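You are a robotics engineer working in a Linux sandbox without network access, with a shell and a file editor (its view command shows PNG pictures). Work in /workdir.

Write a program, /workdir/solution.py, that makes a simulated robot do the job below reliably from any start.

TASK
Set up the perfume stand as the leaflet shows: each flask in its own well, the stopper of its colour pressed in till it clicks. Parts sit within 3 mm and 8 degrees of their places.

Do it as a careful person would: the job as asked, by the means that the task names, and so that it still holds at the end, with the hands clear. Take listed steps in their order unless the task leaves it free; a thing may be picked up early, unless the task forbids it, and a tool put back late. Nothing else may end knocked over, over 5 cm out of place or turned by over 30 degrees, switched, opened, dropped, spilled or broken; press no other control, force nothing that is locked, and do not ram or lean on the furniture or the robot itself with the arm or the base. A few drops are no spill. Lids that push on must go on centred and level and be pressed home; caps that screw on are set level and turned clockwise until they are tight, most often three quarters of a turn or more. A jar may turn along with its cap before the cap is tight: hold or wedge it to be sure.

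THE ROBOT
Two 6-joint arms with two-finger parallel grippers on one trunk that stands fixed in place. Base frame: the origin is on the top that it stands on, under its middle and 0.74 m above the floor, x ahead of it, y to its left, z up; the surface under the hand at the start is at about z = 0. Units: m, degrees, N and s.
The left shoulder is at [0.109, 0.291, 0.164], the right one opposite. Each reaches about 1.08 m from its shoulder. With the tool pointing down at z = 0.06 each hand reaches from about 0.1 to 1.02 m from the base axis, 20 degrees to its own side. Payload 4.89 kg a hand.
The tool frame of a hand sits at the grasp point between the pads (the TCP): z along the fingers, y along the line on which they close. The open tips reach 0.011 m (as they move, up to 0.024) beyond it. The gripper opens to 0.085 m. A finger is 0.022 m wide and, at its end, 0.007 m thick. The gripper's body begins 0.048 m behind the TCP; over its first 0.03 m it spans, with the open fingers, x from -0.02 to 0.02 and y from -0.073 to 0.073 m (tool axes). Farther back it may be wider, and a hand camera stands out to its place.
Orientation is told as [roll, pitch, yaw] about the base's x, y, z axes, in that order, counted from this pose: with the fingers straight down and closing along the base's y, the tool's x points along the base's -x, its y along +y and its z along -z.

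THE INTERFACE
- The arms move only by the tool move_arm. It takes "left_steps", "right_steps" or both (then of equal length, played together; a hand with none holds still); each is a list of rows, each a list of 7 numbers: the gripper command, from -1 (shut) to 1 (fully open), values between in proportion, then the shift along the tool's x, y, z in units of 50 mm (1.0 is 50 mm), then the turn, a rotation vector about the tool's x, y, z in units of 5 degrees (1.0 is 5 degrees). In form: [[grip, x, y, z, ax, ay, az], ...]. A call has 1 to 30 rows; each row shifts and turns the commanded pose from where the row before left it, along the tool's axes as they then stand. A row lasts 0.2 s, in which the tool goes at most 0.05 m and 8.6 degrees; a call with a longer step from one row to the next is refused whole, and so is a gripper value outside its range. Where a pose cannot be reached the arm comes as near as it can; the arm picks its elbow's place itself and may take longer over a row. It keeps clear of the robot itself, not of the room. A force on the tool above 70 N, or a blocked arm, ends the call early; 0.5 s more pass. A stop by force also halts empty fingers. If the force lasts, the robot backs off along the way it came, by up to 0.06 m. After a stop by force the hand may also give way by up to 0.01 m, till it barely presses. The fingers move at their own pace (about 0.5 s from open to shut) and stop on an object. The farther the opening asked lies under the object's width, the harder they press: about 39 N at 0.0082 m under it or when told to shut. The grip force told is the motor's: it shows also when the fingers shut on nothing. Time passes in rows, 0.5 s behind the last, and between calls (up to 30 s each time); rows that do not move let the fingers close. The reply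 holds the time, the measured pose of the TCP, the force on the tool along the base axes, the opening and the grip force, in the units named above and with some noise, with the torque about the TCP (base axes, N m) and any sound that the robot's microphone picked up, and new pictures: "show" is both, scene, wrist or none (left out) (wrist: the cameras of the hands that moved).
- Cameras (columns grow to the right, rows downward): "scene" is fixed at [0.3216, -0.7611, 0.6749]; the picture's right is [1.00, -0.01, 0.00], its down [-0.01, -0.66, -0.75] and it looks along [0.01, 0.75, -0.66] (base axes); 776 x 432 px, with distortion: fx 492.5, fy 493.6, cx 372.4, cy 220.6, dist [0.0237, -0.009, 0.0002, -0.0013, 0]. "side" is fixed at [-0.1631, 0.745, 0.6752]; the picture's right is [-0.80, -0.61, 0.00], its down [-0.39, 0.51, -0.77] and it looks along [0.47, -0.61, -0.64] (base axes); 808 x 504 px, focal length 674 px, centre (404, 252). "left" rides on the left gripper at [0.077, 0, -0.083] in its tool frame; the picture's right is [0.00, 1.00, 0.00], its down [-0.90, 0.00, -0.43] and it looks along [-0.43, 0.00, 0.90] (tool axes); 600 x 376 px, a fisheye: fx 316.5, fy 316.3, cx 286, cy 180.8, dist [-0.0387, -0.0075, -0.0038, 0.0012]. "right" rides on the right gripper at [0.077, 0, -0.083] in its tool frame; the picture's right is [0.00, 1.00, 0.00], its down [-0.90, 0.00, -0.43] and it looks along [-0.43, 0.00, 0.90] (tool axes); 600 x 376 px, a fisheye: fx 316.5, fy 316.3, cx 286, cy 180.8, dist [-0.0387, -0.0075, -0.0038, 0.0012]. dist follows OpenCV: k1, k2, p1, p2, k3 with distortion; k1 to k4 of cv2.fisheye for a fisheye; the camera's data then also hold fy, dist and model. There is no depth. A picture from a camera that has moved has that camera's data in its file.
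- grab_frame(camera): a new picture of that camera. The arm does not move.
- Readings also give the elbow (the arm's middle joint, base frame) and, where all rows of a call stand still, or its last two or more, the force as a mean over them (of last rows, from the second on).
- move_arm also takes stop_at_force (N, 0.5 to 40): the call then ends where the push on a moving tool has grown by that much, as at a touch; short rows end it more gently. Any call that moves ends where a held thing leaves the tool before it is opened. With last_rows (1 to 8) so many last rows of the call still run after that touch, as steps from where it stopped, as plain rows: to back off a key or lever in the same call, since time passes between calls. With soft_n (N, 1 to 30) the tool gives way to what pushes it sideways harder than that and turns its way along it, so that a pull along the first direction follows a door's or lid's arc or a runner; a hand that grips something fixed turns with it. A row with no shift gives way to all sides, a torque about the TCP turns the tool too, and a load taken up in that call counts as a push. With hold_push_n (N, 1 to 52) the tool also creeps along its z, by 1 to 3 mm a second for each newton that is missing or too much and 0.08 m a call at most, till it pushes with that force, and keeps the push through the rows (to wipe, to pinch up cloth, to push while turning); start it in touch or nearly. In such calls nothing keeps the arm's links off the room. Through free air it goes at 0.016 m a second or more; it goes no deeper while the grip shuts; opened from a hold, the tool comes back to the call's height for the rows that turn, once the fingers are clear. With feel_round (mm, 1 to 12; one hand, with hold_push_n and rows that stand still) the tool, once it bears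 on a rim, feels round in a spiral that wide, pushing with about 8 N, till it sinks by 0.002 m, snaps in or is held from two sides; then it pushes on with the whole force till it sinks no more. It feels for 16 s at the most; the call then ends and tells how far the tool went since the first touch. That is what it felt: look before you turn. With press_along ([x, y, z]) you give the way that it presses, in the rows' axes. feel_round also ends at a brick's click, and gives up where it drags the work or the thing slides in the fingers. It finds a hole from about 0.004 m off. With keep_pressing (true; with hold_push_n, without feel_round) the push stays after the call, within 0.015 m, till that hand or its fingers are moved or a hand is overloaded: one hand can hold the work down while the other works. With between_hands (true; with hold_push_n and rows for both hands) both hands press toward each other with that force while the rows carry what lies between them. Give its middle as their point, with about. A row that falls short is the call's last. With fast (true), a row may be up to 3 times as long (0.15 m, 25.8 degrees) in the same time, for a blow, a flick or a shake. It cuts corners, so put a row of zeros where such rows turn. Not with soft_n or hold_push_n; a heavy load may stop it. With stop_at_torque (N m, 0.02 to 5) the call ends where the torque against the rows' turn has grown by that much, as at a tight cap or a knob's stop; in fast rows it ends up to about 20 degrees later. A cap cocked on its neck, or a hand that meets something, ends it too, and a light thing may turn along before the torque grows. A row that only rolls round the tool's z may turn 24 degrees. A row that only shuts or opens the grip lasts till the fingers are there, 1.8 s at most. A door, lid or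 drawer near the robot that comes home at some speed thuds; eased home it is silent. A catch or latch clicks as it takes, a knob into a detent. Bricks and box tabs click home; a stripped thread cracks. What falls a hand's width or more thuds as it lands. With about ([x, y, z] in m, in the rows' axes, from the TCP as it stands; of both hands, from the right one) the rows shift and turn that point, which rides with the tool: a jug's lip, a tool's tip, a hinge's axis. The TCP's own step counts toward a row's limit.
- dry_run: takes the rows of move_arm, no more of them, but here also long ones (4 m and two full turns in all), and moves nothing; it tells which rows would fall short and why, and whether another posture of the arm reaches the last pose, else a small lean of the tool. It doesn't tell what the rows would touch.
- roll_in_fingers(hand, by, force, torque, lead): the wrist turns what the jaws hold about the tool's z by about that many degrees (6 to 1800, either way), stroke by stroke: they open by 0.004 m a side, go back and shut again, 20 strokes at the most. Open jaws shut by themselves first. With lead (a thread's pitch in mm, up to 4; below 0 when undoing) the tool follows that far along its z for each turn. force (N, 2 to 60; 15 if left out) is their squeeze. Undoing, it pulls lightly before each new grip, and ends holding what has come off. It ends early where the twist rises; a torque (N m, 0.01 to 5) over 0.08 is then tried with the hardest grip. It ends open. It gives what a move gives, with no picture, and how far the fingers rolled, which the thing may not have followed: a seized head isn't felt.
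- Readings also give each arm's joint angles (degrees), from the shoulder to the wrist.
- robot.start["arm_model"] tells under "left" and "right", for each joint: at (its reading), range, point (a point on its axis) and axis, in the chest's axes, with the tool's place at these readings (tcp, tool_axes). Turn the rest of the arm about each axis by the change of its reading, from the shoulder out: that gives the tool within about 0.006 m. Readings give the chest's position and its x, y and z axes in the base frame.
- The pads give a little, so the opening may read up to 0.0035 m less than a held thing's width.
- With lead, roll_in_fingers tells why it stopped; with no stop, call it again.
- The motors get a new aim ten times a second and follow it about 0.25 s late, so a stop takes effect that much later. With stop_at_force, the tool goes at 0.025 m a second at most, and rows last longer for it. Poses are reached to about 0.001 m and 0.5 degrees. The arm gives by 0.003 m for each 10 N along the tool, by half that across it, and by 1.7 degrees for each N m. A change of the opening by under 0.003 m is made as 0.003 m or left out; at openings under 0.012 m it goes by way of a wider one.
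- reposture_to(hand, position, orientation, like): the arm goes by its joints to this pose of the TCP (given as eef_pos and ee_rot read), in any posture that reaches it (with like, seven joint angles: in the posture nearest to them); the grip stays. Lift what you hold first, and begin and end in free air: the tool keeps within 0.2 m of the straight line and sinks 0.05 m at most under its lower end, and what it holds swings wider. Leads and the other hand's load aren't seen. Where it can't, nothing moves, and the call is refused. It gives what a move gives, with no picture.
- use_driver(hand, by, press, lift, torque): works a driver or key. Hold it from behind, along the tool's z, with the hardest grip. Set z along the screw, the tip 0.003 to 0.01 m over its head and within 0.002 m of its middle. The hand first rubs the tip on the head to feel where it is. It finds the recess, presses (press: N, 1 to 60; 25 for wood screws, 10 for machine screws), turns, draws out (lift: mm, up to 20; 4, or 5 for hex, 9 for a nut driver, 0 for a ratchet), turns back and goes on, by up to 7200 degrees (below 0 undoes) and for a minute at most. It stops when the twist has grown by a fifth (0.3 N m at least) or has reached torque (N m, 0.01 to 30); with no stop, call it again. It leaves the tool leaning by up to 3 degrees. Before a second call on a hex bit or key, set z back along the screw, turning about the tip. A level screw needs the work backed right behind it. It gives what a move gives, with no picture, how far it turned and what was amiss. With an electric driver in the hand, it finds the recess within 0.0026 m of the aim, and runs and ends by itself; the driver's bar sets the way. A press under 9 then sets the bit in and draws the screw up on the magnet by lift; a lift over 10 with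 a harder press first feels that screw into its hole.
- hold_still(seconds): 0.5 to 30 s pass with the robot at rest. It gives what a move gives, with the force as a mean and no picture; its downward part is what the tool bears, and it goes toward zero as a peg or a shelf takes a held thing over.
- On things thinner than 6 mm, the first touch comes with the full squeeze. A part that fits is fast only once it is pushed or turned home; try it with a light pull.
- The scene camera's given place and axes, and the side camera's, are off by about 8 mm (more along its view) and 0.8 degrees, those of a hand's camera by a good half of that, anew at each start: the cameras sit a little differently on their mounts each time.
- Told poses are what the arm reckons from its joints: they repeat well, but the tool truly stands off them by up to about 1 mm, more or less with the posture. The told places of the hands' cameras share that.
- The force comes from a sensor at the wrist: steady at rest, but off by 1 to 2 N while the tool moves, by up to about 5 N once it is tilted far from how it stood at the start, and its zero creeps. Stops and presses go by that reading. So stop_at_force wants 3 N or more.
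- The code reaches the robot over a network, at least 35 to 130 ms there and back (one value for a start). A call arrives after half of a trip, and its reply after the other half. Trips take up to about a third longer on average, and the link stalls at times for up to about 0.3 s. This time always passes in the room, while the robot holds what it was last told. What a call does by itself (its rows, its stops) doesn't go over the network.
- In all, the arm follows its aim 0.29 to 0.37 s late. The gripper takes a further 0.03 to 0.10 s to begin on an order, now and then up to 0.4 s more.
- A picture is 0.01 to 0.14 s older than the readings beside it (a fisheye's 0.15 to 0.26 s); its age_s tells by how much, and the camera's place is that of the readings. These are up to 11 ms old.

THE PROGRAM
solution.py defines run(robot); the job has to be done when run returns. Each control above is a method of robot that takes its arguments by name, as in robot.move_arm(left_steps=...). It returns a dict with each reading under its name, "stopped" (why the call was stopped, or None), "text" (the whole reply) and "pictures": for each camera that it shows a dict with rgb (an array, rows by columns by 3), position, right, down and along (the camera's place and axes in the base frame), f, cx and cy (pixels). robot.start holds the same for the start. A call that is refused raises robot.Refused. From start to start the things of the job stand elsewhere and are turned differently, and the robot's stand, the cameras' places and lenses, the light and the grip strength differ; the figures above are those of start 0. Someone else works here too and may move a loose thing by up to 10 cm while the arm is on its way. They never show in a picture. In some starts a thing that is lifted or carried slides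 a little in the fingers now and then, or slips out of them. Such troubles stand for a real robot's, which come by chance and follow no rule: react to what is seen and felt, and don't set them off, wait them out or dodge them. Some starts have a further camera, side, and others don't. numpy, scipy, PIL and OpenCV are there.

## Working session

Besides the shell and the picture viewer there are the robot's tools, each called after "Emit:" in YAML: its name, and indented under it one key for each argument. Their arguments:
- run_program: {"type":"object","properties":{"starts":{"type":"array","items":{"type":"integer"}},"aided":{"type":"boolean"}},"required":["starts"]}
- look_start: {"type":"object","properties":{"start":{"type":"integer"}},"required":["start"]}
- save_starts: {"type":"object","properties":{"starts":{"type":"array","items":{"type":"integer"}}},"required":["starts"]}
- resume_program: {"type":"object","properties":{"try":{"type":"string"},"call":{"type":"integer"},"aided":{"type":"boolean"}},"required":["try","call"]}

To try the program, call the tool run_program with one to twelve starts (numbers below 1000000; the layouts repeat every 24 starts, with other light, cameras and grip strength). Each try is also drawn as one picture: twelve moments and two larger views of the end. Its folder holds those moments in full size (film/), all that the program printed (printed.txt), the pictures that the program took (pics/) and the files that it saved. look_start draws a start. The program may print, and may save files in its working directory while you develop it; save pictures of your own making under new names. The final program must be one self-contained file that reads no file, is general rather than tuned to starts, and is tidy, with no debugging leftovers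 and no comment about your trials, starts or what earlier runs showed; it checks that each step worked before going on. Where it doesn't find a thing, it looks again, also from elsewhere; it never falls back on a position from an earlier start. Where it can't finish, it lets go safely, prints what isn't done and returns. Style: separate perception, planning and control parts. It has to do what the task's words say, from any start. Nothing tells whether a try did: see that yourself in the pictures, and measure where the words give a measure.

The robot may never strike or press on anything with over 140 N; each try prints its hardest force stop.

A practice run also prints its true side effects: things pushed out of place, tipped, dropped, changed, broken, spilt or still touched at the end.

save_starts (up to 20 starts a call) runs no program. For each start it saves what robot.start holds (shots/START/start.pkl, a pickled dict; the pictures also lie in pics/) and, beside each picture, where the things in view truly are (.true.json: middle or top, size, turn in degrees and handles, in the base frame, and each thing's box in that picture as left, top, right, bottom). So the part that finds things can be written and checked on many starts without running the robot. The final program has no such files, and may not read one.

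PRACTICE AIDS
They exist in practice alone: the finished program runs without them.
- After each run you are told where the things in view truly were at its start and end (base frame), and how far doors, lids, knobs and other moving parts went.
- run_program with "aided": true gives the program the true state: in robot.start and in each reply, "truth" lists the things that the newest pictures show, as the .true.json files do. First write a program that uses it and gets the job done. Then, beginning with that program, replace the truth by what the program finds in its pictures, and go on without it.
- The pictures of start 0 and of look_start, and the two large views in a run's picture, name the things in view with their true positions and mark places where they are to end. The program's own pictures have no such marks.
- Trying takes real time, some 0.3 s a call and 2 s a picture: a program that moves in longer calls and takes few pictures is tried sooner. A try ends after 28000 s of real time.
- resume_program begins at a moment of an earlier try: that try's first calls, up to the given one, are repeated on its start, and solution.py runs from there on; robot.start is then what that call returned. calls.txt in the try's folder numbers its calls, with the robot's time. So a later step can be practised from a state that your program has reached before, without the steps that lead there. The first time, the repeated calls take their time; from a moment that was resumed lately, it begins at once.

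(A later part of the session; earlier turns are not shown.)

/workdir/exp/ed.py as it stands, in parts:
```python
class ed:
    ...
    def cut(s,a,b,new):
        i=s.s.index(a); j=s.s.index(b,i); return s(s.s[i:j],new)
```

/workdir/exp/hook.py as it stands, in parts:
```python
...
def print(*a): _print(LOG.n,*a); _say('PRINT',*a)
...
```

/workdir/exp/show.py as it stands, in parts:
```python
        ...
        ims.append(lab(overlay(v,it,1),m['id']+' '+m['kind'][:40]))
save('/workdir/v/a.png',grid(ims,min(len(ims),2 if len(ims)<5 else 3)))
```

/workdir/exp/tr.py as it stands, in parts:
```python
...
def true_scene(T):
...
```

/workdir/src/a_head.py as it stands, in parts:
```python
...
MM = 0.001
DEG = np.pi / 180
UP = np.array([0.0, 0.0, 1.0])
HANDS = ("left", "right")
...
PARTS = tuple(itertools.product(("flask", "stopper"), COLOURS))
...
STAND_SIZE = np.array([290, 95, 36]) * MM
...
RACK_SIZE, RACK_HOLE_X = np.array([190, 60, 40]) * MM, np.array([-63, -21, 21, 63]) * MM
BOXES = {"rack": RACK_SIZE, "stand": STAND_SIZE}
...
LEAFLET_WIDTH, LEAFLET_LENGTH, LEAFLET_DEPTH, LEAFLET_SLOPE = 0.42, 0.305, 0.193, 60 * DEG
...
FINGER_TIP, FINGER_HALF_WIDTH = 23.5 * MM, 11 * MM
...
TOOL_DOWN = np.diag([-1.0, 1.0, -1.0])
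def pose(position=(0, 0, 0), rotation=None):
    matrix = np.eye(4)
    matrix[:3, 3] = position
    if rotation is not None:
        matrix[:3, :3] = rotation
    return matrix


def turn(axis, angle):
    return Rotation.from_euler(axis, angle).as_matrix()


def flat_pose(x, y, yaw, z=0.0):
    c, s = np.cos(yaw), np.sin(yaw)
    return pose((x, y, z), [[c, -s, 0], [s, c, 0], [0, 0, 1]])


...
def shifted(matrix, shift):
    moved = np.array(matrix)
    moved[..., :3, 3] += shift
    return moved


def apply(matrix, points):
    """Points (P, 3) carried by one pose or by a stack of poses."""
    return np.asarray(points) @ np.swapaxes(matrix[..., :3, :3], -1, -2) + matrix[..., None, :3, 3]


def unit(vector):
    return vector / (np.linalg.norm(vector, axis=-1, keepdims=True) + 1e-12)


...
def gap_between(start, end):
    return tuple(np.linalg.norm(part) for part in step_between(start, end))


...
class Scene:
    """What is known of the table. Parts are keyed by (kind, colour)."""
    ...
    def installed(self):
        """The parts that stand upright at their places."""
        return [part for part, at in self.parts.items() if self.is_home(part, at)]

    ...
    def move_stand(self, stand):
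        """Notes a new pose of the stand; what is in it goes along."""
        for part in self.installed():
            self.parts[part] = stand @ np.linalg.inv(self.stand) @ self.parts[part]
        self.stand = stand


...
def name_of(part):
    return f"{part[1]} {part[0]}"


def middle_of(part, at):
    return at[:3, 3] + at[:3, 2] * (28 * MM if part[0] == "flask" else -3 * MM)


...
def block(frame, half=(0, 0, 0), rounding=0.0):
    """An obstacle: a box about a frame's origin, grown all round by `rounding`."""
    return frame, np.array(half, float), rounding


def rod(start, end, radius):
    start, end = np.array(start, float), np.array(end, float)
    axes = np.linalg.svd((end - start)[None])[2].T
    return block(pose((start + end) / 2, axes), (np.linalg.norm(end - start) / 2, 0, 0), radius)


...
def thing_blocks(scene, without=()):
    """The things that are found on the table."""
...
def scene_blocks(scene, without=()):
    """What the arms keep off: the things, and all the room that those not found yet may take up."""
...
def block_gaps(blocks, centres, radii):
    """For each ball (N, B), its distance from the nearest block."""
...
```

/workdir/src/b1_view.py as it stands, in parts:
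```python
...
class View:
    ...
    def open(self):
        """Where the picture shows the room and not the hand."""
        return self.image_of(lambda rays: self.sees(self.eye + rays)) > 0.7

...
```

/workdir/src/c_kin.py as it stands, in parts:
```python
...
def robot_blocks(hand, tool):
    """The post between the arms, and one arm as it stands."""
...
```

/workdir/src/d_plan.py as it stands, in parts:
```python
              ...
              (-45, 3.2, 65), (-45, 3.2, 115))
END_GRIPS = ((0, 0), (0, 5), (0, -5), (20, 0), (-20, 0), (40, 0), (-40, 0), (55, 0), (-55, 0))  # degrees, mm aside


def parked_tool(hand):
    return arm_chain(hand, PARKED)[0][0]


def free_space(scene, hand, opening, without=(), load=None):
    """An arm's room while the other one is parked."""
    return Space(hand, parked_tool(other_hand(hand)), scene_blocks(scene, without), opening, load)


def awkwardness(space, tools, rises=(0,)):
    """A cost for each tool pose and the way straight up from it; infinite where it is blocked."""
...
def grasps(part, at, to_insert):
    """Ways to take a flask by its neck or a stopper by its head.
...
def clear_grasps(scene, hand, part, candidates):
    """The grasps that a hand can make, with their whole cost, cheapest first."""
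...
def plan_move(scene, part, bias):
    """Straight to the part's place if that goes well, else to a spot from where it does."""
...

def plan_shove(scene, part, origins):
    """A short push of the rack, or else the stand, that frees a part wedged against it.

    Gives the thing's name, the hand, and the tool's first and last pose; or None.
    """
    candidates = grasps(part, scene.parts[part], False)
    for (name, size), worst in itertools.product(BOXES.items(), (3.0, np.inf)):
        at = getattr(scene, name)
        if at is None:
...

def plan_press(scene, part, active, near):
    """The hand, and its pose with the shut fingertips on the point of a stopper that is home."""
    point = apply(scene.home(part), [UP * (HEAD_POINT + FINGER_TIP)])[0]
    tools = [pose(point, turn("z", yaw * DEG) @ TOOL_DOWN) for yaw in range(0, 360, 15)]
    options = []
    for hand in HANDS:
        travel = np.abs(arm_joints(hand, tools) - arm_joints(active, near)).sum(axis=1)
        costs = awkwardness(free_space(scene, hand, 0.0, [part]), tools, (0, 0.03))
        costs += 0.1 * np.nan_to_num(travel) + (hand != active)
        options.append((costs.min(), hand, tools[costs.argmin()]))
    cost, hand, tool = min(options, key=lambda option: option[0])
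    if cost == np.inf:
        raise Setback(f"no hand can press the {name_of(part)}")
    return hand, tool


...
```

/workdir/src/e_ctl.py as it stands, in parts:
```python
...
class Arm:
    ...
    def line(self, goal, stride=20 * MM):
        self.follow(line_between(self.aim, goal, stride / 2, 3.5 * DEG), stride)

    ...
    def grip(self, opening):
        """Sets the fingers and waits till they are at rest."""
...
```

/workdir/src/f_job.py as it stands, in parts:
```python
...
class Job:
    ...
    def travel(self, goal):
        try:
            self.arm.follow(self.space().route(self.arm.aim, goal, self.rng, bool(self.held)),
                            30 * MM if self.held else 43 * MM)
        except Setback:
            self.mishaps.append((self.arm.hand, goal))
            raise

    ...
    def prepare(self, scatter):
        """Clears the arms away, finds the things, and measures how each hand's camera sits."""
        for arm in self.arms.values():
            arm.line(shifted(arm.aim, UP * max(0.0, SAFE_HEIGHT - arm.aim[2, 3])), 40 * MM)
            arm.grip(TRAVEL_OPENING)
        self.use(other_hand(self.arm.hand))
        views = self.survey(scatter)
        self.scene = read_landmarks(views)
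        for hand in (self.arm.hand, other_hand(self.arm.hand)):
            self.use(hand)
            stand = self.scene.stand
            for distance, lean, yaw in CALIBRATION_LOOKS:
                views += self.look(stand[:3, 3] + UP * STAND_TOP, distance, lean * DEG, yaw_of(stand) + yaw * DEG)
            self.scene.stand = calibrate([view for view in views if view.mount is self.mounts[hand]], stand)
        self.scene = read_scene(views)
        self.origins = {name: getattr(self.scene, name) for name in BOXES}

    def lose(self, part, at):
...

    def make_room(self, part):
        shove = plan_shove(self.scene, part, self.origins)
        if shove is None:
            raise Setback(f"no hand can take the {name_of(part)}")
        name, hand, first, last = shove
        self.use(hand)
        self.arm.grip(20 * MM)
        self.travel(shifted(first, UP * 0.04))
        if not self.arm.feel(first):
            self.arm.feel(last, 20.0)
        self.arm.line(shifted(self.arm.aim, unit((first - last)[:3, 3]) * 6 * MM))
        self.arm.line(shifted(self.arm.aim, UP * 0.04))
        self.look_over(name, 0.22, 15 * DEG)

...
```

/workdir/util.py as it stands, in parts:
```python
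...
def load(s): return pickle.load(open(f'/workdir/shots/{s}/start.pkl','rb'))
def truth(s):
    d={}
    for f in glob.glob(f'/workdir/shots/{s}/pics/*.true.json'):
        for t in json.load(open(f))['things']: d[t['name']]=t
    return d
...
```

```bash
cd /workdir && ls exp shots; cat exp/tr.py; cat exp/feasmap.py; cat exp/ed.py; nproc; free -g
```

```text
exp:
aid.py
ba.py
base.py
cal.pkl
cam.py
corr5left.npy
data.py
dev.py
dry_an.py
ed.py
f_job_old.py
feas.py
feas2.py
feasmap.py
hook.py
logger.py
m2.py
m3.py
p_box.py
p_cal.py
p_col.py
p_fix.py
p_held.py
p_mem.py
p_pot.py
p_prof.py
p_scene.py
p_seed.py
p_track.py
p_yaw.py
plot.py
show.py
summ.py
t_dry.py
t_fing.py
tr.py
why.py

shots:
0
1
10
11
12
13
14
15
16
17
18
19
2
20
21
22
23
3
4
5
6
7
8
9
def true_pose(t):
    n=t['name']; x,y,z=t['centre']; a=t['yaw']*DEG
    if n=='leaflet': return flat_pose(x,y,a)@pose((0,-LEAFLET_DEPTH/2,0))
    if n.endswith('flask'): return flat_pose(x,y,a,z)@pose(rotation=turn('y',t['tilt']*DEG))@pose((0,0,-0.035))
    if n.endswith('stopper'): return flat_pose(x,y,a+np.pi,0.0095 if z<0.011 else z)@pose(rotation=turn('y',t['tilt']*DEG))@pose((0,0,0.0135))
    return flat_pose(x,y,a)
def true_scene(T):
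    sc=Scene()
    for n,t in T.items():
        if n=='sandstone stand': sc.stand=true_pose(t)
        elif n=='stopper rack': sc.rack=true_pose(t)
        elif n=='leaflet': sc.leaflet=true_pose(t)
        elif 'pot' in n: sc.pots.append(t['centre'][:2])
        elif n.split()[0] in COLOURS: sc.parts[tuple(n.split()[::-1])]=true_pose(t)
    return sc
import sys,time,re; sys.path[:0]=['/workdir']
from util import *
for f in('src/a_head.py','src/c_kin.py','src/d_plan.py','exp/tr.py'): exec(open(f).read())
sc0=true_scene(truth(0)); p=(sys.argv[1],'blue')
def row(x):
    o=f'{x:5.2f} '
    for y in YS:
        if min(np.hypot(x-.06,abs(y)-.42)-.1,np.hypot(x,y)-.07)<0: o+=' #'; continue
        n=0
        for yaw in range(0,360,45):
            at=flat_pose(x,y,yaw*DEG,.0095)@pose(rotation=turn('y',90*DEG))@pose((0,0,.0135)) if p[0]=='stopper' else flat_pose(x,y,yaw*DEG,.018)@pose(rotation=turn('y',90*DEG))@pose((0,0,-.035))
            if len(sys.argv)>2: at=flat_pose(x,y,0)
            sc=Scene(leaflet=sc0.leaflet,parts={p:at}); G=grasps(p,at,False)
            n+=not any(clear_grasps(sc,h,p,G) for h in HANDS)
            if len(sys.argv)>2: break
        o+=f' {n or "."}'
    return o
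YS=np.arange(-.7,.66,.04)
import multiprocessing as mp
for o in mp.Pool(2).imap(row,np.arange(0.02,.38,.04)): print(o)
class ed:
    def __init__(s,p): s.p='/workdir/'+p; s.s=open(s.p).read()
    def __call__(s,a,b):
        assert s.s.count(a)>=1,a
        s.s=s.s.replace(a,b); open(s.p,'w').write(s.s); return s
    def cut(s,a,b,new):
        i=s.s.index(a); j=s.s.index(b,i); return s(s.s[i:j],new)
2
               total        used        free      shared  buff/cache   available
Mem:               3           0           3           0           0           3
Swap:              0           0           0
```

```bash
cd /workdir && cat exp/data.py exp/hook.py exp/logger.py exp/summ.py; ls shots/4 shots/4/pics; cat shots/4/pics/*scene.true.json | tr -d ' \n' | cut -c1-3000
```

```text
import sys,os; sys.path[:0]=['/workdir']
from util import *
def frames(run):
    d=glob.glob(f'/workdir/runs/{run}')[0]
    M=pickle.load(open(d+'/meta.pkl','rb'))
    F=sorted([f for f in glob.glob(d+'/pics/*.png') if not os.path.basename(f).startswith('000')],key=lambda f:int(os.path.basename(f).split('_')[0]))
    assert len(F)==len(M),(len(F),len(M))
    for m,f in zip(M,F): m['file']=f; m['run']=os.path.basename(d); m['id']=m['run'].split('start')[1]+':'+str(m['n']); m['kind']=m['stack'].replace('picture<view<','').replace('<advance<work','')
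    return M
def pic(m):
    d=json.load(open(m['file'][:-4]+'.json')); d['rgb']=cv2.imread(m['file'])[...,::-1].copy(); return d
def runs(*pre): return [os.path.basename(d) for p in pre for d in sorted(glob.glob(f'/workdir/runs/{p}*'))]
_run=run; _init=Job.__init__
def _i(s,r):
    global JOB; JOB=s; _init(s,r)
Job.__init__=_i
def _say(*a): LOG.f.write('  # '+' '.join(map(str,a))+'\n'); LOG.f.flush()
def _err(part,at):
    t=LOG.T.get(name_of(part))
    if at is None: return 'None'+('' if t is None else f" true {t['centre']} tilt {t['tilt']}")
    c=apply(at,[(0,0,-.0135 if part[0]=='stopper' else .035)])[0]; tilt=np.degrees(np.arccos(min(1,at[2,2])))
    return f"{np.round(c,3).tolist()} tilt {tilt:.0f}"+('' if t is None else f" err {np.round((c-t['centre'])*1000,1).tolist()} dtilt {tilt-t['tilt']:.0f}")
def _wrap(name,show):
    f=globals()[name]
    def g(*a):
        r=f(*a); _say(name,show(r,getattr(g,'debug',0),*a)); return r
    globals()[name]=g
def _box(n,at):
    t=LOG.T.get(n)
    return 'None' if at is None else f"{np.round(at[:2,3],3).tolist()}"+('' if t is None else f" err {np.round((at[:2,3]-t['centre'][:2])*1000,1).tolist()} {wrap(2*(yaw_of(at)-t['yaw']*DEG))/2/DEG:.1f}")
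_wrap('track_part',lambda r,d,v,sc,p,at:f"{name_of(p)} v={len(v)} q={np.round(d,2)} {_err(p,r)}")
_wrap('find_part',lambda r,d,v,sc,p:f"{name_of(p)} {[round(float(s),2) for _,s in d or []]} {_err(p,r)}")
_wrap('track_held',lambda r,d,v,p,ih:f"{name_of(p)} q={np.round(d,2)} {_err(p,None if r is None else v.tool@r)} prior {_err(p,v.tool@ih).split('err')[-1]}")
_wrap('track_stand',lambda r,d,v,sc,h:f"q={d:.2f} {_box('sandstone stand',r)}")
_wrap('update_boxes',lambda r,d,v,sc:f"q={d:.2f} {_box('sandstone stand',sc.stand)} {_box('stopper rack',sc.rack)}")
_wrap('head_shows',lambda r,d,v,p,at:f'{name_of(p)} v={len(v)} {d:.2f}')
_print=print
def print(*a): _print(LOG.n,*a); _say('PRINT',*a)
def run(robot):
    global LOG; LOG=Logged(robot); _run(LOG)
import pickle, sys as _sys, time as _time
class Logged:
    def __init__(s,r):
        s.r=r; s.start=r.start; s.Refused=r.Refused; s.n=0; s.f=open('log.txt','w'); s.meta=[]; s.last=r.start
        s.T={}; s.note(r.start)
    def note(s,rep):
        for t in rep.get('truth') or []:
            s.T[t['name']+(' L' if 'pot' in t['name'] and t['centre'][1]>0 else '')]=t
    def __getattr__(s,name):
        def call(**k):
            rep=getattr(s.r,name)(**k); s.n+=1; s.note(rep)
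            fr=_sys._getframe(1); st=[]; part=None
            while fr and fr.f_code.co_name not in('run','<module>'):
                st.append(fr.f_code.co_name); part=part or fr.f_locals.get('part'); fr=fr.f_back
            st='<'.join(x for x in st if x not in('send','<genexpr>'))
            if name=='grab_frame':
                h=k['camera']; s.f.write(f'{s.n} PIC {h} {part} {st}\n')
                s.meta.append(dict(n=s.n,cam=h,stack=st,part=part,T=dict(s.T),seen=[t['name'] for t in rep.get('truth') or []],read={a:b for a,b in s.last.items() if a[:4] in('left','righ')}))
                s.meta[-1].update(held=JOB.held,scene=pickle.loads(pickle.dumps(JOB.scene.__dict__)))
                for m in s.meta: m['mount']=JOB.mounts[m['cam']].offset
                pickle.dump(s.meta,open('meta.pkl','wb'))
            elif 'left_eef_pos' in rep:
                s.last=rep; h='left' if 'left_steps' in k else 'right'
                s.f.write(f"{s.n} t={rep['time']} {h[0]} n={len(k.get(h+'_steps',[]))} { {a:b for a,b in k.items() if 'steps' not in a} or ''} {rep[h+'_eef_pos']} {rep[h+'_ee_rot']} F={rep[h+'_force']} w={rep[h+'_grip_width']} {rep.get('heard') or ''} {rep['stopped'] or ''} | {st}\n")
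            s.f.flush(); return rep
        return call
import sys,glob,re,numpy as np
for d in sorted(x for p in sys.argv[1:] for x in glob.glob(f'/workdir/runs/{p}*')):
    n=0; out=[]
    for l in open(d+'/log.txt'):
        if l[0].isdigit():
            n=int(l.split()[0])
            if 'feel_round' in l: out.append(f'{n} FR')
            h=re.search(r'w=\S+ (.*) \|',l)
            if h and h[1].strip() and not re.match(r'snap *$|stopped in row \d+ \(\w+ hand\): the force on the tool changed',h[1].strip()): out.append(f'{n} {h[1].strip()[:90]} {l.split("|")[1][:50]}')
            continue
        q=re.search(r'q=\[?([\d.]+) *([\d.]*)',l); e=re.search(r'err \[([^]]*)\]',l)
        big=e and 'find_part' not in l and np.abs(eval(e[1])).max()>3.2
        low=q and max(float(q[1]),float(q[2] or 0))<0.36
        if ('None' in l or big or low or ('PRINT' in l and 'set up' not in l)): out.append(f'{n} {l[4:-1][:150]}')
    print(d.split('/')[-1]); [print('   ',o) for o in out]
shots/4:
pics
start.pkl

shots/4/pics:
000_left.json
000_left.png
000_left.true.json
000_right.json
000_right.png
000_right.true.json
000_scene.json
000_scene.png
000_scene.true.json
000_side.json
000_side.png
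000_side.true.json
{"time_s":0.0,"things":[{"name":"sandstonestand","centre":[0.306,0.157,0.018],"size":[0.29,0.095,0.036],"yaw":-97.0,"tilt":0,"foot_top_z":[0.0,0.036],"box":[366,197,407,241]},{"name":"redflask","centre":[0.26,0.389,0.035],"size":[0.036,0.036,0.07],"yaw":70.0,"tilt":0,"foot_top_z":[0.0,0.07],"box":[384,160,393,170]},{"name":"orangeflask","centre":[0.097,0.058,0.035],"size":[0.033,0.033,0.07],"yaw":-166.0,"tilt":0,"foot_top_z":[0.0,0.07],"box":[325,207,335,225]},{"name":"greenflask","centre":[0.399,0.492,0.035],"size":[0.034,0.039,0.07],"yaw":-160.0,"tilt":0,"foot_top_z":[0.0,0.07]},{"name":"blueflask","centre":[0.163,0.101,0.035],"size":[0.044,0.023,0.07],"yaw":108.0,"tilt":0,"foot_top_z":[0.0,0.07],"box":[346,202,353,221]},{"name":"redstopper","centre":[0.231,-0.285,0.01],"size":[0.019,0.019,0.066],"yaw":-97.0,"tilt":90,"foot_top_z":[0.0,0.019],"box":[339,288,347,303]},{"name":"orangestopper","centre":[0.236,-0.047,0.01],"size":[0.019,0.019,0.066],"yaw":-145.0,"tilt":90,"foot_top_z":[0.0,0.019],"box":[352,242,368,248]},{"name":"greenstopper","centre":[0.411,-0.098,0.01],"size":[0.019,0.019,0.066],"yaw":-84.0,"tilt":90,"foot_top_z":[0.0,0.019],"box":[403,256,408,270]},{"name":"bluestopper","centre":[0.141,-0.264,0.01],"size":[0.019,0.019,0.066],"yaw":-75.0,"tilt":90,"foot_top_z":[0.0,0.019],"box":[316,279,321,294]},{"name":"leaflet","centre":[0.592,0.027,0.133],"size":[0.42,0.193,0.265],"yaw":-89.0,"tilt":0,"foot_top_z":[0.0,0.265],"box":[428,155,489,295]},{"name":"claypot","centre":[0.64,-0.45,0.046],"size":[0.092,0.09,0.091],"yaw":-90.0,"tilt":0,"foot_top_z":[0.0,0.091],"box":[447,331,478,367]},{"name":"claypot","centre":[0.66,0.59,0.046],"size":[0.092,0.09,0.091],"yaw":-90.0,"tilt":0,"foot_top_z":[0.0,0.091],"box":[479,136,502,162]}]}
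```

```bash
cd /workdir && export OMP_NUM_THREADS=1 && cat > /tmp/e.py <<'EOF'
exec(open('/workdir/exp/ed.py').read())
ed('src/d_plan.py').cut('def plan_shove','def plan_press','''def shove_tools(scene, name, axis, way, length):
    """The hand, and its first and last pose, that push the stand or the rack by its side; or None."""
    touch = (getattr(scene, name)[:3, 3] - way * (BOXES[name][axis] / 2 + FINGER_HALF_WIDTH)
             + UP * (FINGER_TIP + 26 * MM))
    for hand, flip in itertools.product(HANDS[::-1], (0, np.pi)):
        tool = pose(touch, turn("z", np.arctan2(way[1], way[0]) + flip) @ TOOL_DOWN)
        ends = [shifted(tool, -way * 8 * MM), shifted(tool, way * length)]
        if awkwardness(free_space(scene, hand, SHOVE_OPENING, [name]), ends, (0, SHOVE_LIFT)).max() < 4:
            return hand, *ends
    return None


def plan_shove(scene, part, origins):
    """A short push of the rack, or else the stand, that frees a part wedged against it.

    Stoppers that lie on the far side are pushed along only if there is no other way.
    Gives the thing's name, the hand, and the tool's first and last pose; or None.
    """
    candidates = grasps(part, scene.parts[part], False)
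    lying = [other for other, at in scene.parts.items() if other[0] == "stopper" and at[2, 2] < 0.5]
    robot = [item for hand in HANDS for item in robot_blocks(hand, parked_tool(hand))]
    cover = np.array(list(itertools.product(np.linspace(-0.5, 0.5, 41), np.linspace(-0.5, 0.5, 15), [0.3])))
    for along, name, worst in itertools.product(([], lying), origins, (3.0, np.inf)):
        at = getattr(scene, name)
        others = robot + scene_blocks(scene, [name, part] + along + scene.installed() * (name == "stand"))
        for length, axis, sign in itertools.product(SHOVE_LENGTHS, (1, 0), (1, -1)):
            way = sign * at[:3, axis]
            moved = shifted(at, way * length)
            if (way @ (scene.parts[part] - at)[:3, 3] > 0
                    or gap_between(origins[name], moved)[0] > SHOVE_LIMIT
                    or block_gaps(others, apply(moved, cover * BOXES[name]), 0.0).min() < 2 * MM):
                continue
            after = replace(scene, **{name: moved})
            freed = any(cost < worst for hand in HANDS for cost, _ in clear_grasps(after, hand, part, candidates))
            if freed and (push := shove_tools(scene, name, axis, way, length)):
                return name, *push
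    return None


''')('''(55, 0), (-55, 0))  # degrees, mm aside
''','''(55, 0), (-55, 0))  # degrees, mm aside
SHOVE_LENGTHS, SHOVE_LIMIT = (15 * MM, 22 * MM, 30 * MM), 35 * MM
SHOVE_OPENING, SHOVE_LIFT = 20 * MM, 40 * MM
''')
ed('src/f_job.py')('self.arm.grip(20 * MM)\n        self.travel(shifted(first, UP * 0.04))','self.arm.grip(SHOVE_OPENING)\n        self.travel(shifted(first, UP * SHOVE_LIFT))')('self.arm.line(shifted(self.arm.aim, UP * 0.04))','self.arm.line(shifted(self.arm.aim, UP * SHOVE_LIFT))')('''        self.origins = {name: getattr(self.scene, name) for name in BOXES}
''','')('''    def make_room(self, part):
        shove''','''    def make_room(self, part):
        """Eases the rack or the stand away from a part that lies too close to it for the fingers."""
        for name in BOXES:
            if getattr(self.scene, name) is not None:
                self.origins.setdefault(name, getattr(self.scene, name))
        shove''')
EOF
python /tmp/e.py
cat > /tmp/l.py <<'EOF'
import sys; sys.path[:0]=['/workdir']
from util import *
R={}
for s in range(24):
    for n,t in truth(s).items(): R.setdefault(n.split()[-1] if n.split()[0] in('red','orange','green','blue') else n,[]).append(t['centre'][:2]+[t['yaw']])
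for n,v in R.items(): print(n,len(v),np.percentile(v,[0,10,50,90,100],axis=0).T.round(2).tolist())
EOF
python /tmp/l.py
```

```text
sandstone stand 24 [[0.12, 0.15, 0.3, 0.35, 0.39], [-0.18, -0.09, 0.01, 0.12, 0.18], [-169.0, -118.4, -86.5, 90.7, 177.0]]
flask 96 [[0.06, 0.14, 0.28, 0.43, 0.56], [-0.09, 0.05, 0.24, 0.39, 0.49], [-179.0, -157.5, -33.5, 142.0, 179.0]]
stopper 96 [[0.14, 0.18, 0.26, 0.41, 0.48], [-0.53, -0.37, -0.22, -0.04, 0.06], [-172.0, -116.0, -4.0, 134.5, 173.0]]
leaflet 24 [[0.54, 0.55, 0.59, 0.61, 0.62], [-0.21, -0.12, 0.03, 0.13, 0.15], [-99.0, -96.7, -88.5, -83.3, -78.0]]
clay pot 24 [[0.59, 0.62, 0.64, 0.66, 0.66], [-0.78, -0.64, -0.01, 0.59, 0.59], [-90.0, -90.0, -90.0, -90.0, -90.0]]
stopper rack 20 [[0.2, 0.23, 0.3, 0.33, 0.37], [-0.45, -0.38, -0.3, -0.18, -0.17], [-127.0, -98.0, -90.0, -78.9, -71.0]]
```

```bash
cd /workdir && export OMP_NUM_THREADS=1 && cat > exp/simplan.py <<'EOF'
import sys,time,re,pickle; sys.path[:0]=['/workdir']
from util import *
for f in('src/a_head.py','src/c_kin.py','src/d_plan.py','exp/tr.py'): exec(open('/workdir/'+f).read())
def lying(x,y,yaw): return flat_pose(x,y,yaw,.0095)@pose(rotation=turn('y',90*DEG))@pose((0,0,.0135))
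def pts(p,at):
    B=np.array([(0,0,z,r) for z,r in((17,3),(8,9.5),(0,9.5),(-7,9.5),(-14,8),(-22,4.6),(-34,1.6),(-45,1.6))])*MM if p[0]=='stopper' else np.array([(0,0,.02,.024)])
    return apply(at,B[:,:3]),B[:,3]
def gap(sc,p,at):
    bl=thing_blocks(sc,[p])+[rod((.06,s*.42,0),(.06,s*.42,.1),.08) for s in(1,-1)]+[rod((0,0,0),(0,0,.1),.05)]
    return block_gaps(bl,*pts(p,at)).min()
def layout(seed):
    r=np.random.default_rng(seed); U=r.uniform
    sc=Scene(leaflet=flat_pose(U(.54,.62),U(-.2,.15),U(-99,-78)*DEG)@pose((0,-LEAFLET_DEPTH/2,0)),pots=[(.65,.6),(.64,-.45)])
    cov=np.array(list(itertools.product(np.linspace(-.5,.5,21),(-.5,0,.5),[.3])))
    while 1:
        a=flat_pose(U(.14,.39),U(-.18,.18),(U(-110,-70) if U()<.6 else U(-180,180))*DEG)
        if block_gaps(thing_blocks(sc)+[rod((0,0,0),(0,0,.1),.05)],apply(a,cov*STAND_SIZE),0.).min()>.01: break
    sc.stand=a
    while 1:
        a=flat_pose(U(.17,.37),U(-.45,-.17),U(-115,-70)*DEG)
        if block_gaps(thing_blocks(sc)+[rod((.06,-.42,0),(.06,-.42,.1),.08)],apply(a,cov*RACK_SIZE),0.).min()>.01: break
    sc.rack=a
    for p in PARTS:
        while 1:
            at=flat_pose(U(.08,.52),U(-.09,.5),U(-3,3)) if p[0]=='flask' else lying(U(.13,.48),U(-.54,.06),U(-np.pi,np.pi))
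            if gap(sc,p,at)>.003: break
        sc.parts[p]=at
    return sc
def sim(seed):
    sc=layout(seed); bias=lambda h,t:np.zeros(len(t)); log=[]; origins={n:getattr(sc,n) for n in BOXES}; tries=dict.fromkeys(PARTS,0)
    while 1:
        due=[p for p in PARTS if p not in sc.installed() and tries[p]<5]
        due=[p for p in due if p[0]=='flask'] or [p for p in due if ('flask',p[1]) in sc.installed()]
        if not due: break
        p=min(due,key=lambda p:tries[p]); tries[p]+=1
        pl=plan_move(sc,p,bias)
        if pl:
            sc.parts[p]=pl.goal
            if not pl.to_insert: log.append('detour'+p[0][0])
            elif p[0]=='stopper':
                try: plan_press(sc,p,pl.hand,pl.grasp.tool)
                except Setback: log.append('NOPRESS')
        elif tries[p]>1:
            sh=plan_shove(sc,p,origins)
            if sh is None: log.append('stuck'+name_of(p)); continue
            name,h,a,b=sh; d=(b-a)[:3,3]; w=unit(d); d=d-w*.008; log.append(f'shove {name}')
            if name=='stand': sc.move_stand(shifted(sc.stand,d))
            else: sc.rack=shifted(sc.rack,d)
            for q,at in sc.parts.items():
                if at[2,2]<.5:
                    while block_gaps([block(getattr(sc,name),BOXES[name]*[.5,.5,1])],*pts(q,sc.parts[q])).min()<0: sc.parts[q]=shifted(sc.parts[q],w*MM)
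    miss=[(name_of(p),sc.parts[p][:2,3].round(2).tolist()) for p in PARTS if p not in sc.installed()]
    if miss: pickle.dump((sc.__dict__,origins),open(f'/tmp/stuck{seed}.pkl','wb'))
    return seed,log,miss
if __name__=='__main__':
    import multiprocessing as mp
    for s,l,m in mp.Pool(2).imap(sim,eval(sys.argv[1])):
        if m or any('detour' not in x for x in l): print(s,l,m,flush=True)
    print('end')
EOF
time timeout 550 python exp/simplan.py "range(60)"
```

```text
0 ['detourf', 'stuckred flask', 'stuckred flask', 'stuckred flask', 'stuckred flask', 'detours', 'detours'] [('red flask', [0.09, -0.02]), ('red stopper', [0.23, -0.24])]
6 ['stuckgreen stopper', 'stuckgreen stopper', 'stuckgreen stopper', 'stuckgreen stopper'] [('green stopper', [0.15, -0.38])]
14 ['stuckgreen flask', 'stuckgreen flask', 'stuckgreen flask', 'stuckgreen flask'] [('green flask', [0.09, 0.0]), ('green stopper', [0.19, -0.44])]
19 ['detours', 'stuckred stopper', 'stuckred stopper', 'stuckred stopper', 'stuckred stopper'] [('red stopper', [0.16, -0.43])]
27 ['detours', 'stuckred stopper', 'stuckred stopper', 'stuckred stopper', 'stuckred stopper'] [('red stopper', [0.14, -0.32])]
29 ['detours', 'stuckblue stopper', 'stuckblue stopper', 'stuckblue stopper', 'stuckblue stopper'] [('blue stopper', [0.18, -0.51])]
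34 ['stuckgreen flask', 'stuckgreen flask', 'stuckgreen flask', 'stuckgreen flask'] [('green flask', [0.5, 0.14]), ('green stopper', [0.27, -0.29])]
46 ['stuckblue flask', 'stuckblue flask', 'stuckblue flask', 'stuckblue flask'] [('blue flask', [0.08, 0.02]), ('blue stopper', [0.23, -0.43])]
49 ['stuckgreen flask', 'stuckgreen flask', 'stuckgreen flask', 'stuckgreen flask', 'detours', 'detours'] [('green flask', [0.09, -0.01]), ('green stopper', [0.33, -0.17])]
58 ['stuckgreen stopper', 'stuckgreen stopper', 'stuckgreen stopper', 'stuckgreen stopper'] [('green stopper', [0.46, -0.11])]
end
real	0m52.901s
user	1m38.627s
sys	0m1.967s
```

```bash
cd /workdir && export OMP_NUM_THREADS=1 && cat > /tmp/l.py <<'EOF'
import sys; sys.argv=['x']; __name__='m'
exec(open('/workdir/exp/simplan.py').read())
im=np.full((700,1400,3),255,np.uint8)
P=lambda p:(int(700-p[1]*1000),int(660-p[0]*1000))
for s in(1,-1): cv2.circle(im,P((.06,s*.42)),80,(0,0,0))
cv2.circle(im,P((0,0)),50,(0,0,0)); cv2.rectangle(im,P((.077,.03)),P((-.09,-.03)),(0,0,0))
G=[]
for s in range(24):
    sc=true_scene(truth(s))
    for p,at in sc.parts.items():
        if p[0]=='flask': cv2.circle(im,P(at[:3,3]),8,(255,0,0),1); cv2.putText(im,str(s),P(at[:3,3]),0,.3,(0,0,0))
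        else:
            a,b=apply(at,[(0,0,0),(0,0,-.046)]); cv2.line(im,P(a),P(b),(0,0,255)); cv2.circle(im,P(a),5,(0,0,255)); cv2.putText(im,str(s),P(at[:3,3]),0,.3,(0,0,0))
        l=apply(np.linalg.inv(sc.leaflet),[middle_of(p,at)])[0]
        if abs(l[0])<.23 and l[1]>-.1: G.append((round(l[1],3),s,p))
    a,b=apply(sc.leaflet,[(-.21,0,0),(.21,0,0)]); cv2.line(im,P(a),P(b),(0,200,0))
cv2.imwrite('/workdir/v/a.png',im); print(sorted(G))
EOF
python /tmp/l.py
```

```text
[(np.float64(-0.092), 9, ('flask', 'green')), (np.float64(-0.091), 1, ('stopper', 'blue')), (np.float64(-0.089), 7, ('stopper', 'orange')), (np.float64(-0.088), 4, ('stopper', 'green')), (np.float64(-0.086), 0, ('flask', 'orange')), (np.float64(-0.085), 9, ('stopper', 'red')), (np.float64(-0.085), 16, ('stopper', 'red')), (np.float64(-0.083), 7, ('stopper', 'red')), (np.float64(-0.081), 19, ('flask', 'red')), (np.float64(-0.077), 10, ('stopper', 'red')), (np.float64(-0.073), 1, ('stopper', 'orange')), (np.float64(-0.071), 9, ('stopper', 'orange')), (np.float64(-0.071), 16, ('stopper', 'green')), (np.float64(-0.069), 15, ('flask', 'green')), (np.float64(-0.068), 3, ('flask', 'orange')), (np.float64(-0.067), 19, ('flask', 'green')), (np.float64(-0.049), 3, ('stopper', 'red')), (np.float64(-0.044), 0, ('stopper', 'blue')), (np.float64(-0.043), 8, ('stopper', 'blue')), (np.float64(-0.037), 10, ('flask', 'blue'))]
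```

View /workdir/v/a.png

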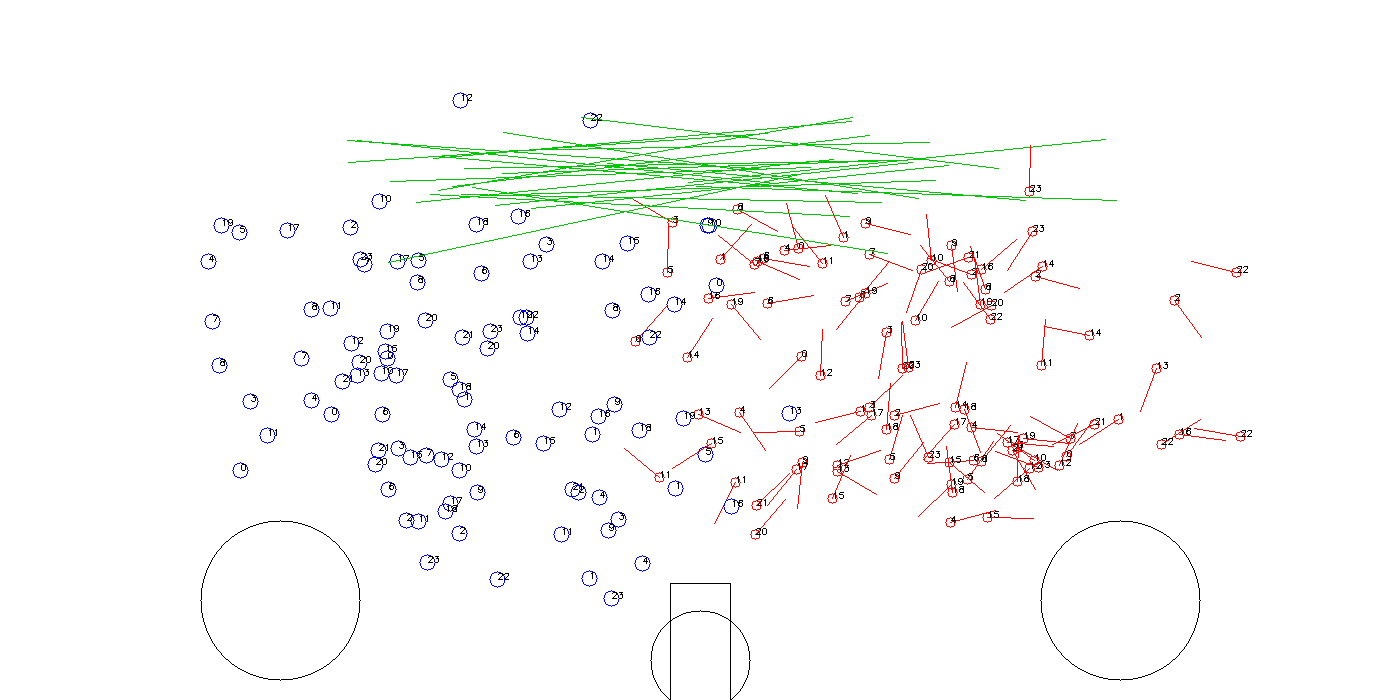

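```bash
cd /workdir && export OMP_NUM_THREADS=1 && python - <<'EOF'
exec(open('/workdir/exp/ed.py').read())
ed('exp/simplan.py')("            if gap(sc,p,at)>.003: break","""            c=apply(at,[(0,0,-.0135*(p[0]=='stopper'))])[0]; l=apply(np.linalg.inv(sc.leaflet),[c])[0]
            if gap(sc,p,at)>.003 and np.hypot(c[0]-.06,abs(c[1])-.42)>.145 and np.hypot(*c[:2])>.105 and (abs(l[0])>.24 or l[1]<-.035): break""")
EOF
time timeout 570 python exp/simplan.py "range(500)" | sed "s/'detour.',* *//g; s/\('stuck[a-z ]*', \)\+//g"
```

```text
229 ['stuckblue stopper'] [('blue stopper', [0.15, 0.01])]
233 ['shove rack'] []
418 ['shove stand', ] []
459 ['stuckgreen stopper'] [('green stopper', [0.18, -0.5])]
488 ['stuckorange stopper'] [('orange stopper', [0.31, 0.02])]
end
real	4m21.561s
user	8m28.189s
sys	0m4.507s
```

```bash
cd /workdir && export OMP_NUM_THREADS=1 && cat > exp/drawstuck.py <<'EOF'
import sys; A=sys.argv[1:]; __name__='m'
exec(open('/workdir/exp/simplan.py').read())
ims=[]
for seed in A:
    d,origins=pickle.load(open(f'/tmp/stuck{seed}.pkl','rb')); sc=Scene(**d)
    p=[p for p in PARTS if p not in sc.installed()][0]; c=sc.parts[p][:3,3]
    im=np.full((400,400,3),255,np.uint8); P=lambda q:(int(200-(q[1]-c[1])*1200),int(200-(q[0]-c[0])*1200))
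    for s in(1,-1): cv2.circle(im,P((.06,s*.42)),96,(0,0,0))
    cv2.circle(im,P((0,0)),60,(0,0,0)); cv2.rectangle(im,P((.077,.03)),P((-.09,-.03)),(0,0,0))
    for n,sz in BOXES.items(): cv2.polylines(im,[np.array([P(q) for q in apply(getattr(sc,n),np.array([(1,1,0),(1,-1,0),(-1,-1,0),(-1,1,0)])*sz/2)])],True,(90,90,90))
    for q,at in sc.parts.items():
        if q[0]=='flask': cv2.circle(im,P(at[:3,3]),22,(255,0,0),1)
        else:
            a,b=apply(at,[(0,0,0),(0,0,-.046)]); cv2.line(im,P(a),P(b),(0,0,255)); cv2.circle(im,P(a),11,(0,0,255))
    a,b=apply(sc.leaflet,[(-.21,0,0),(.21,0,0)]); cv2.line(im,P(a),P(b),(0,200,0)); cv2.putText(im,seed,(5,15),0,.5,(0,0,0)); im[:,-1]=0
    ims.append(im)
cv2.imwrite('/workdir/v/a.png',np.hstack(ims))
EOF
python exp/drawstuck.py 229 459 488
```

```text
(no output)
```

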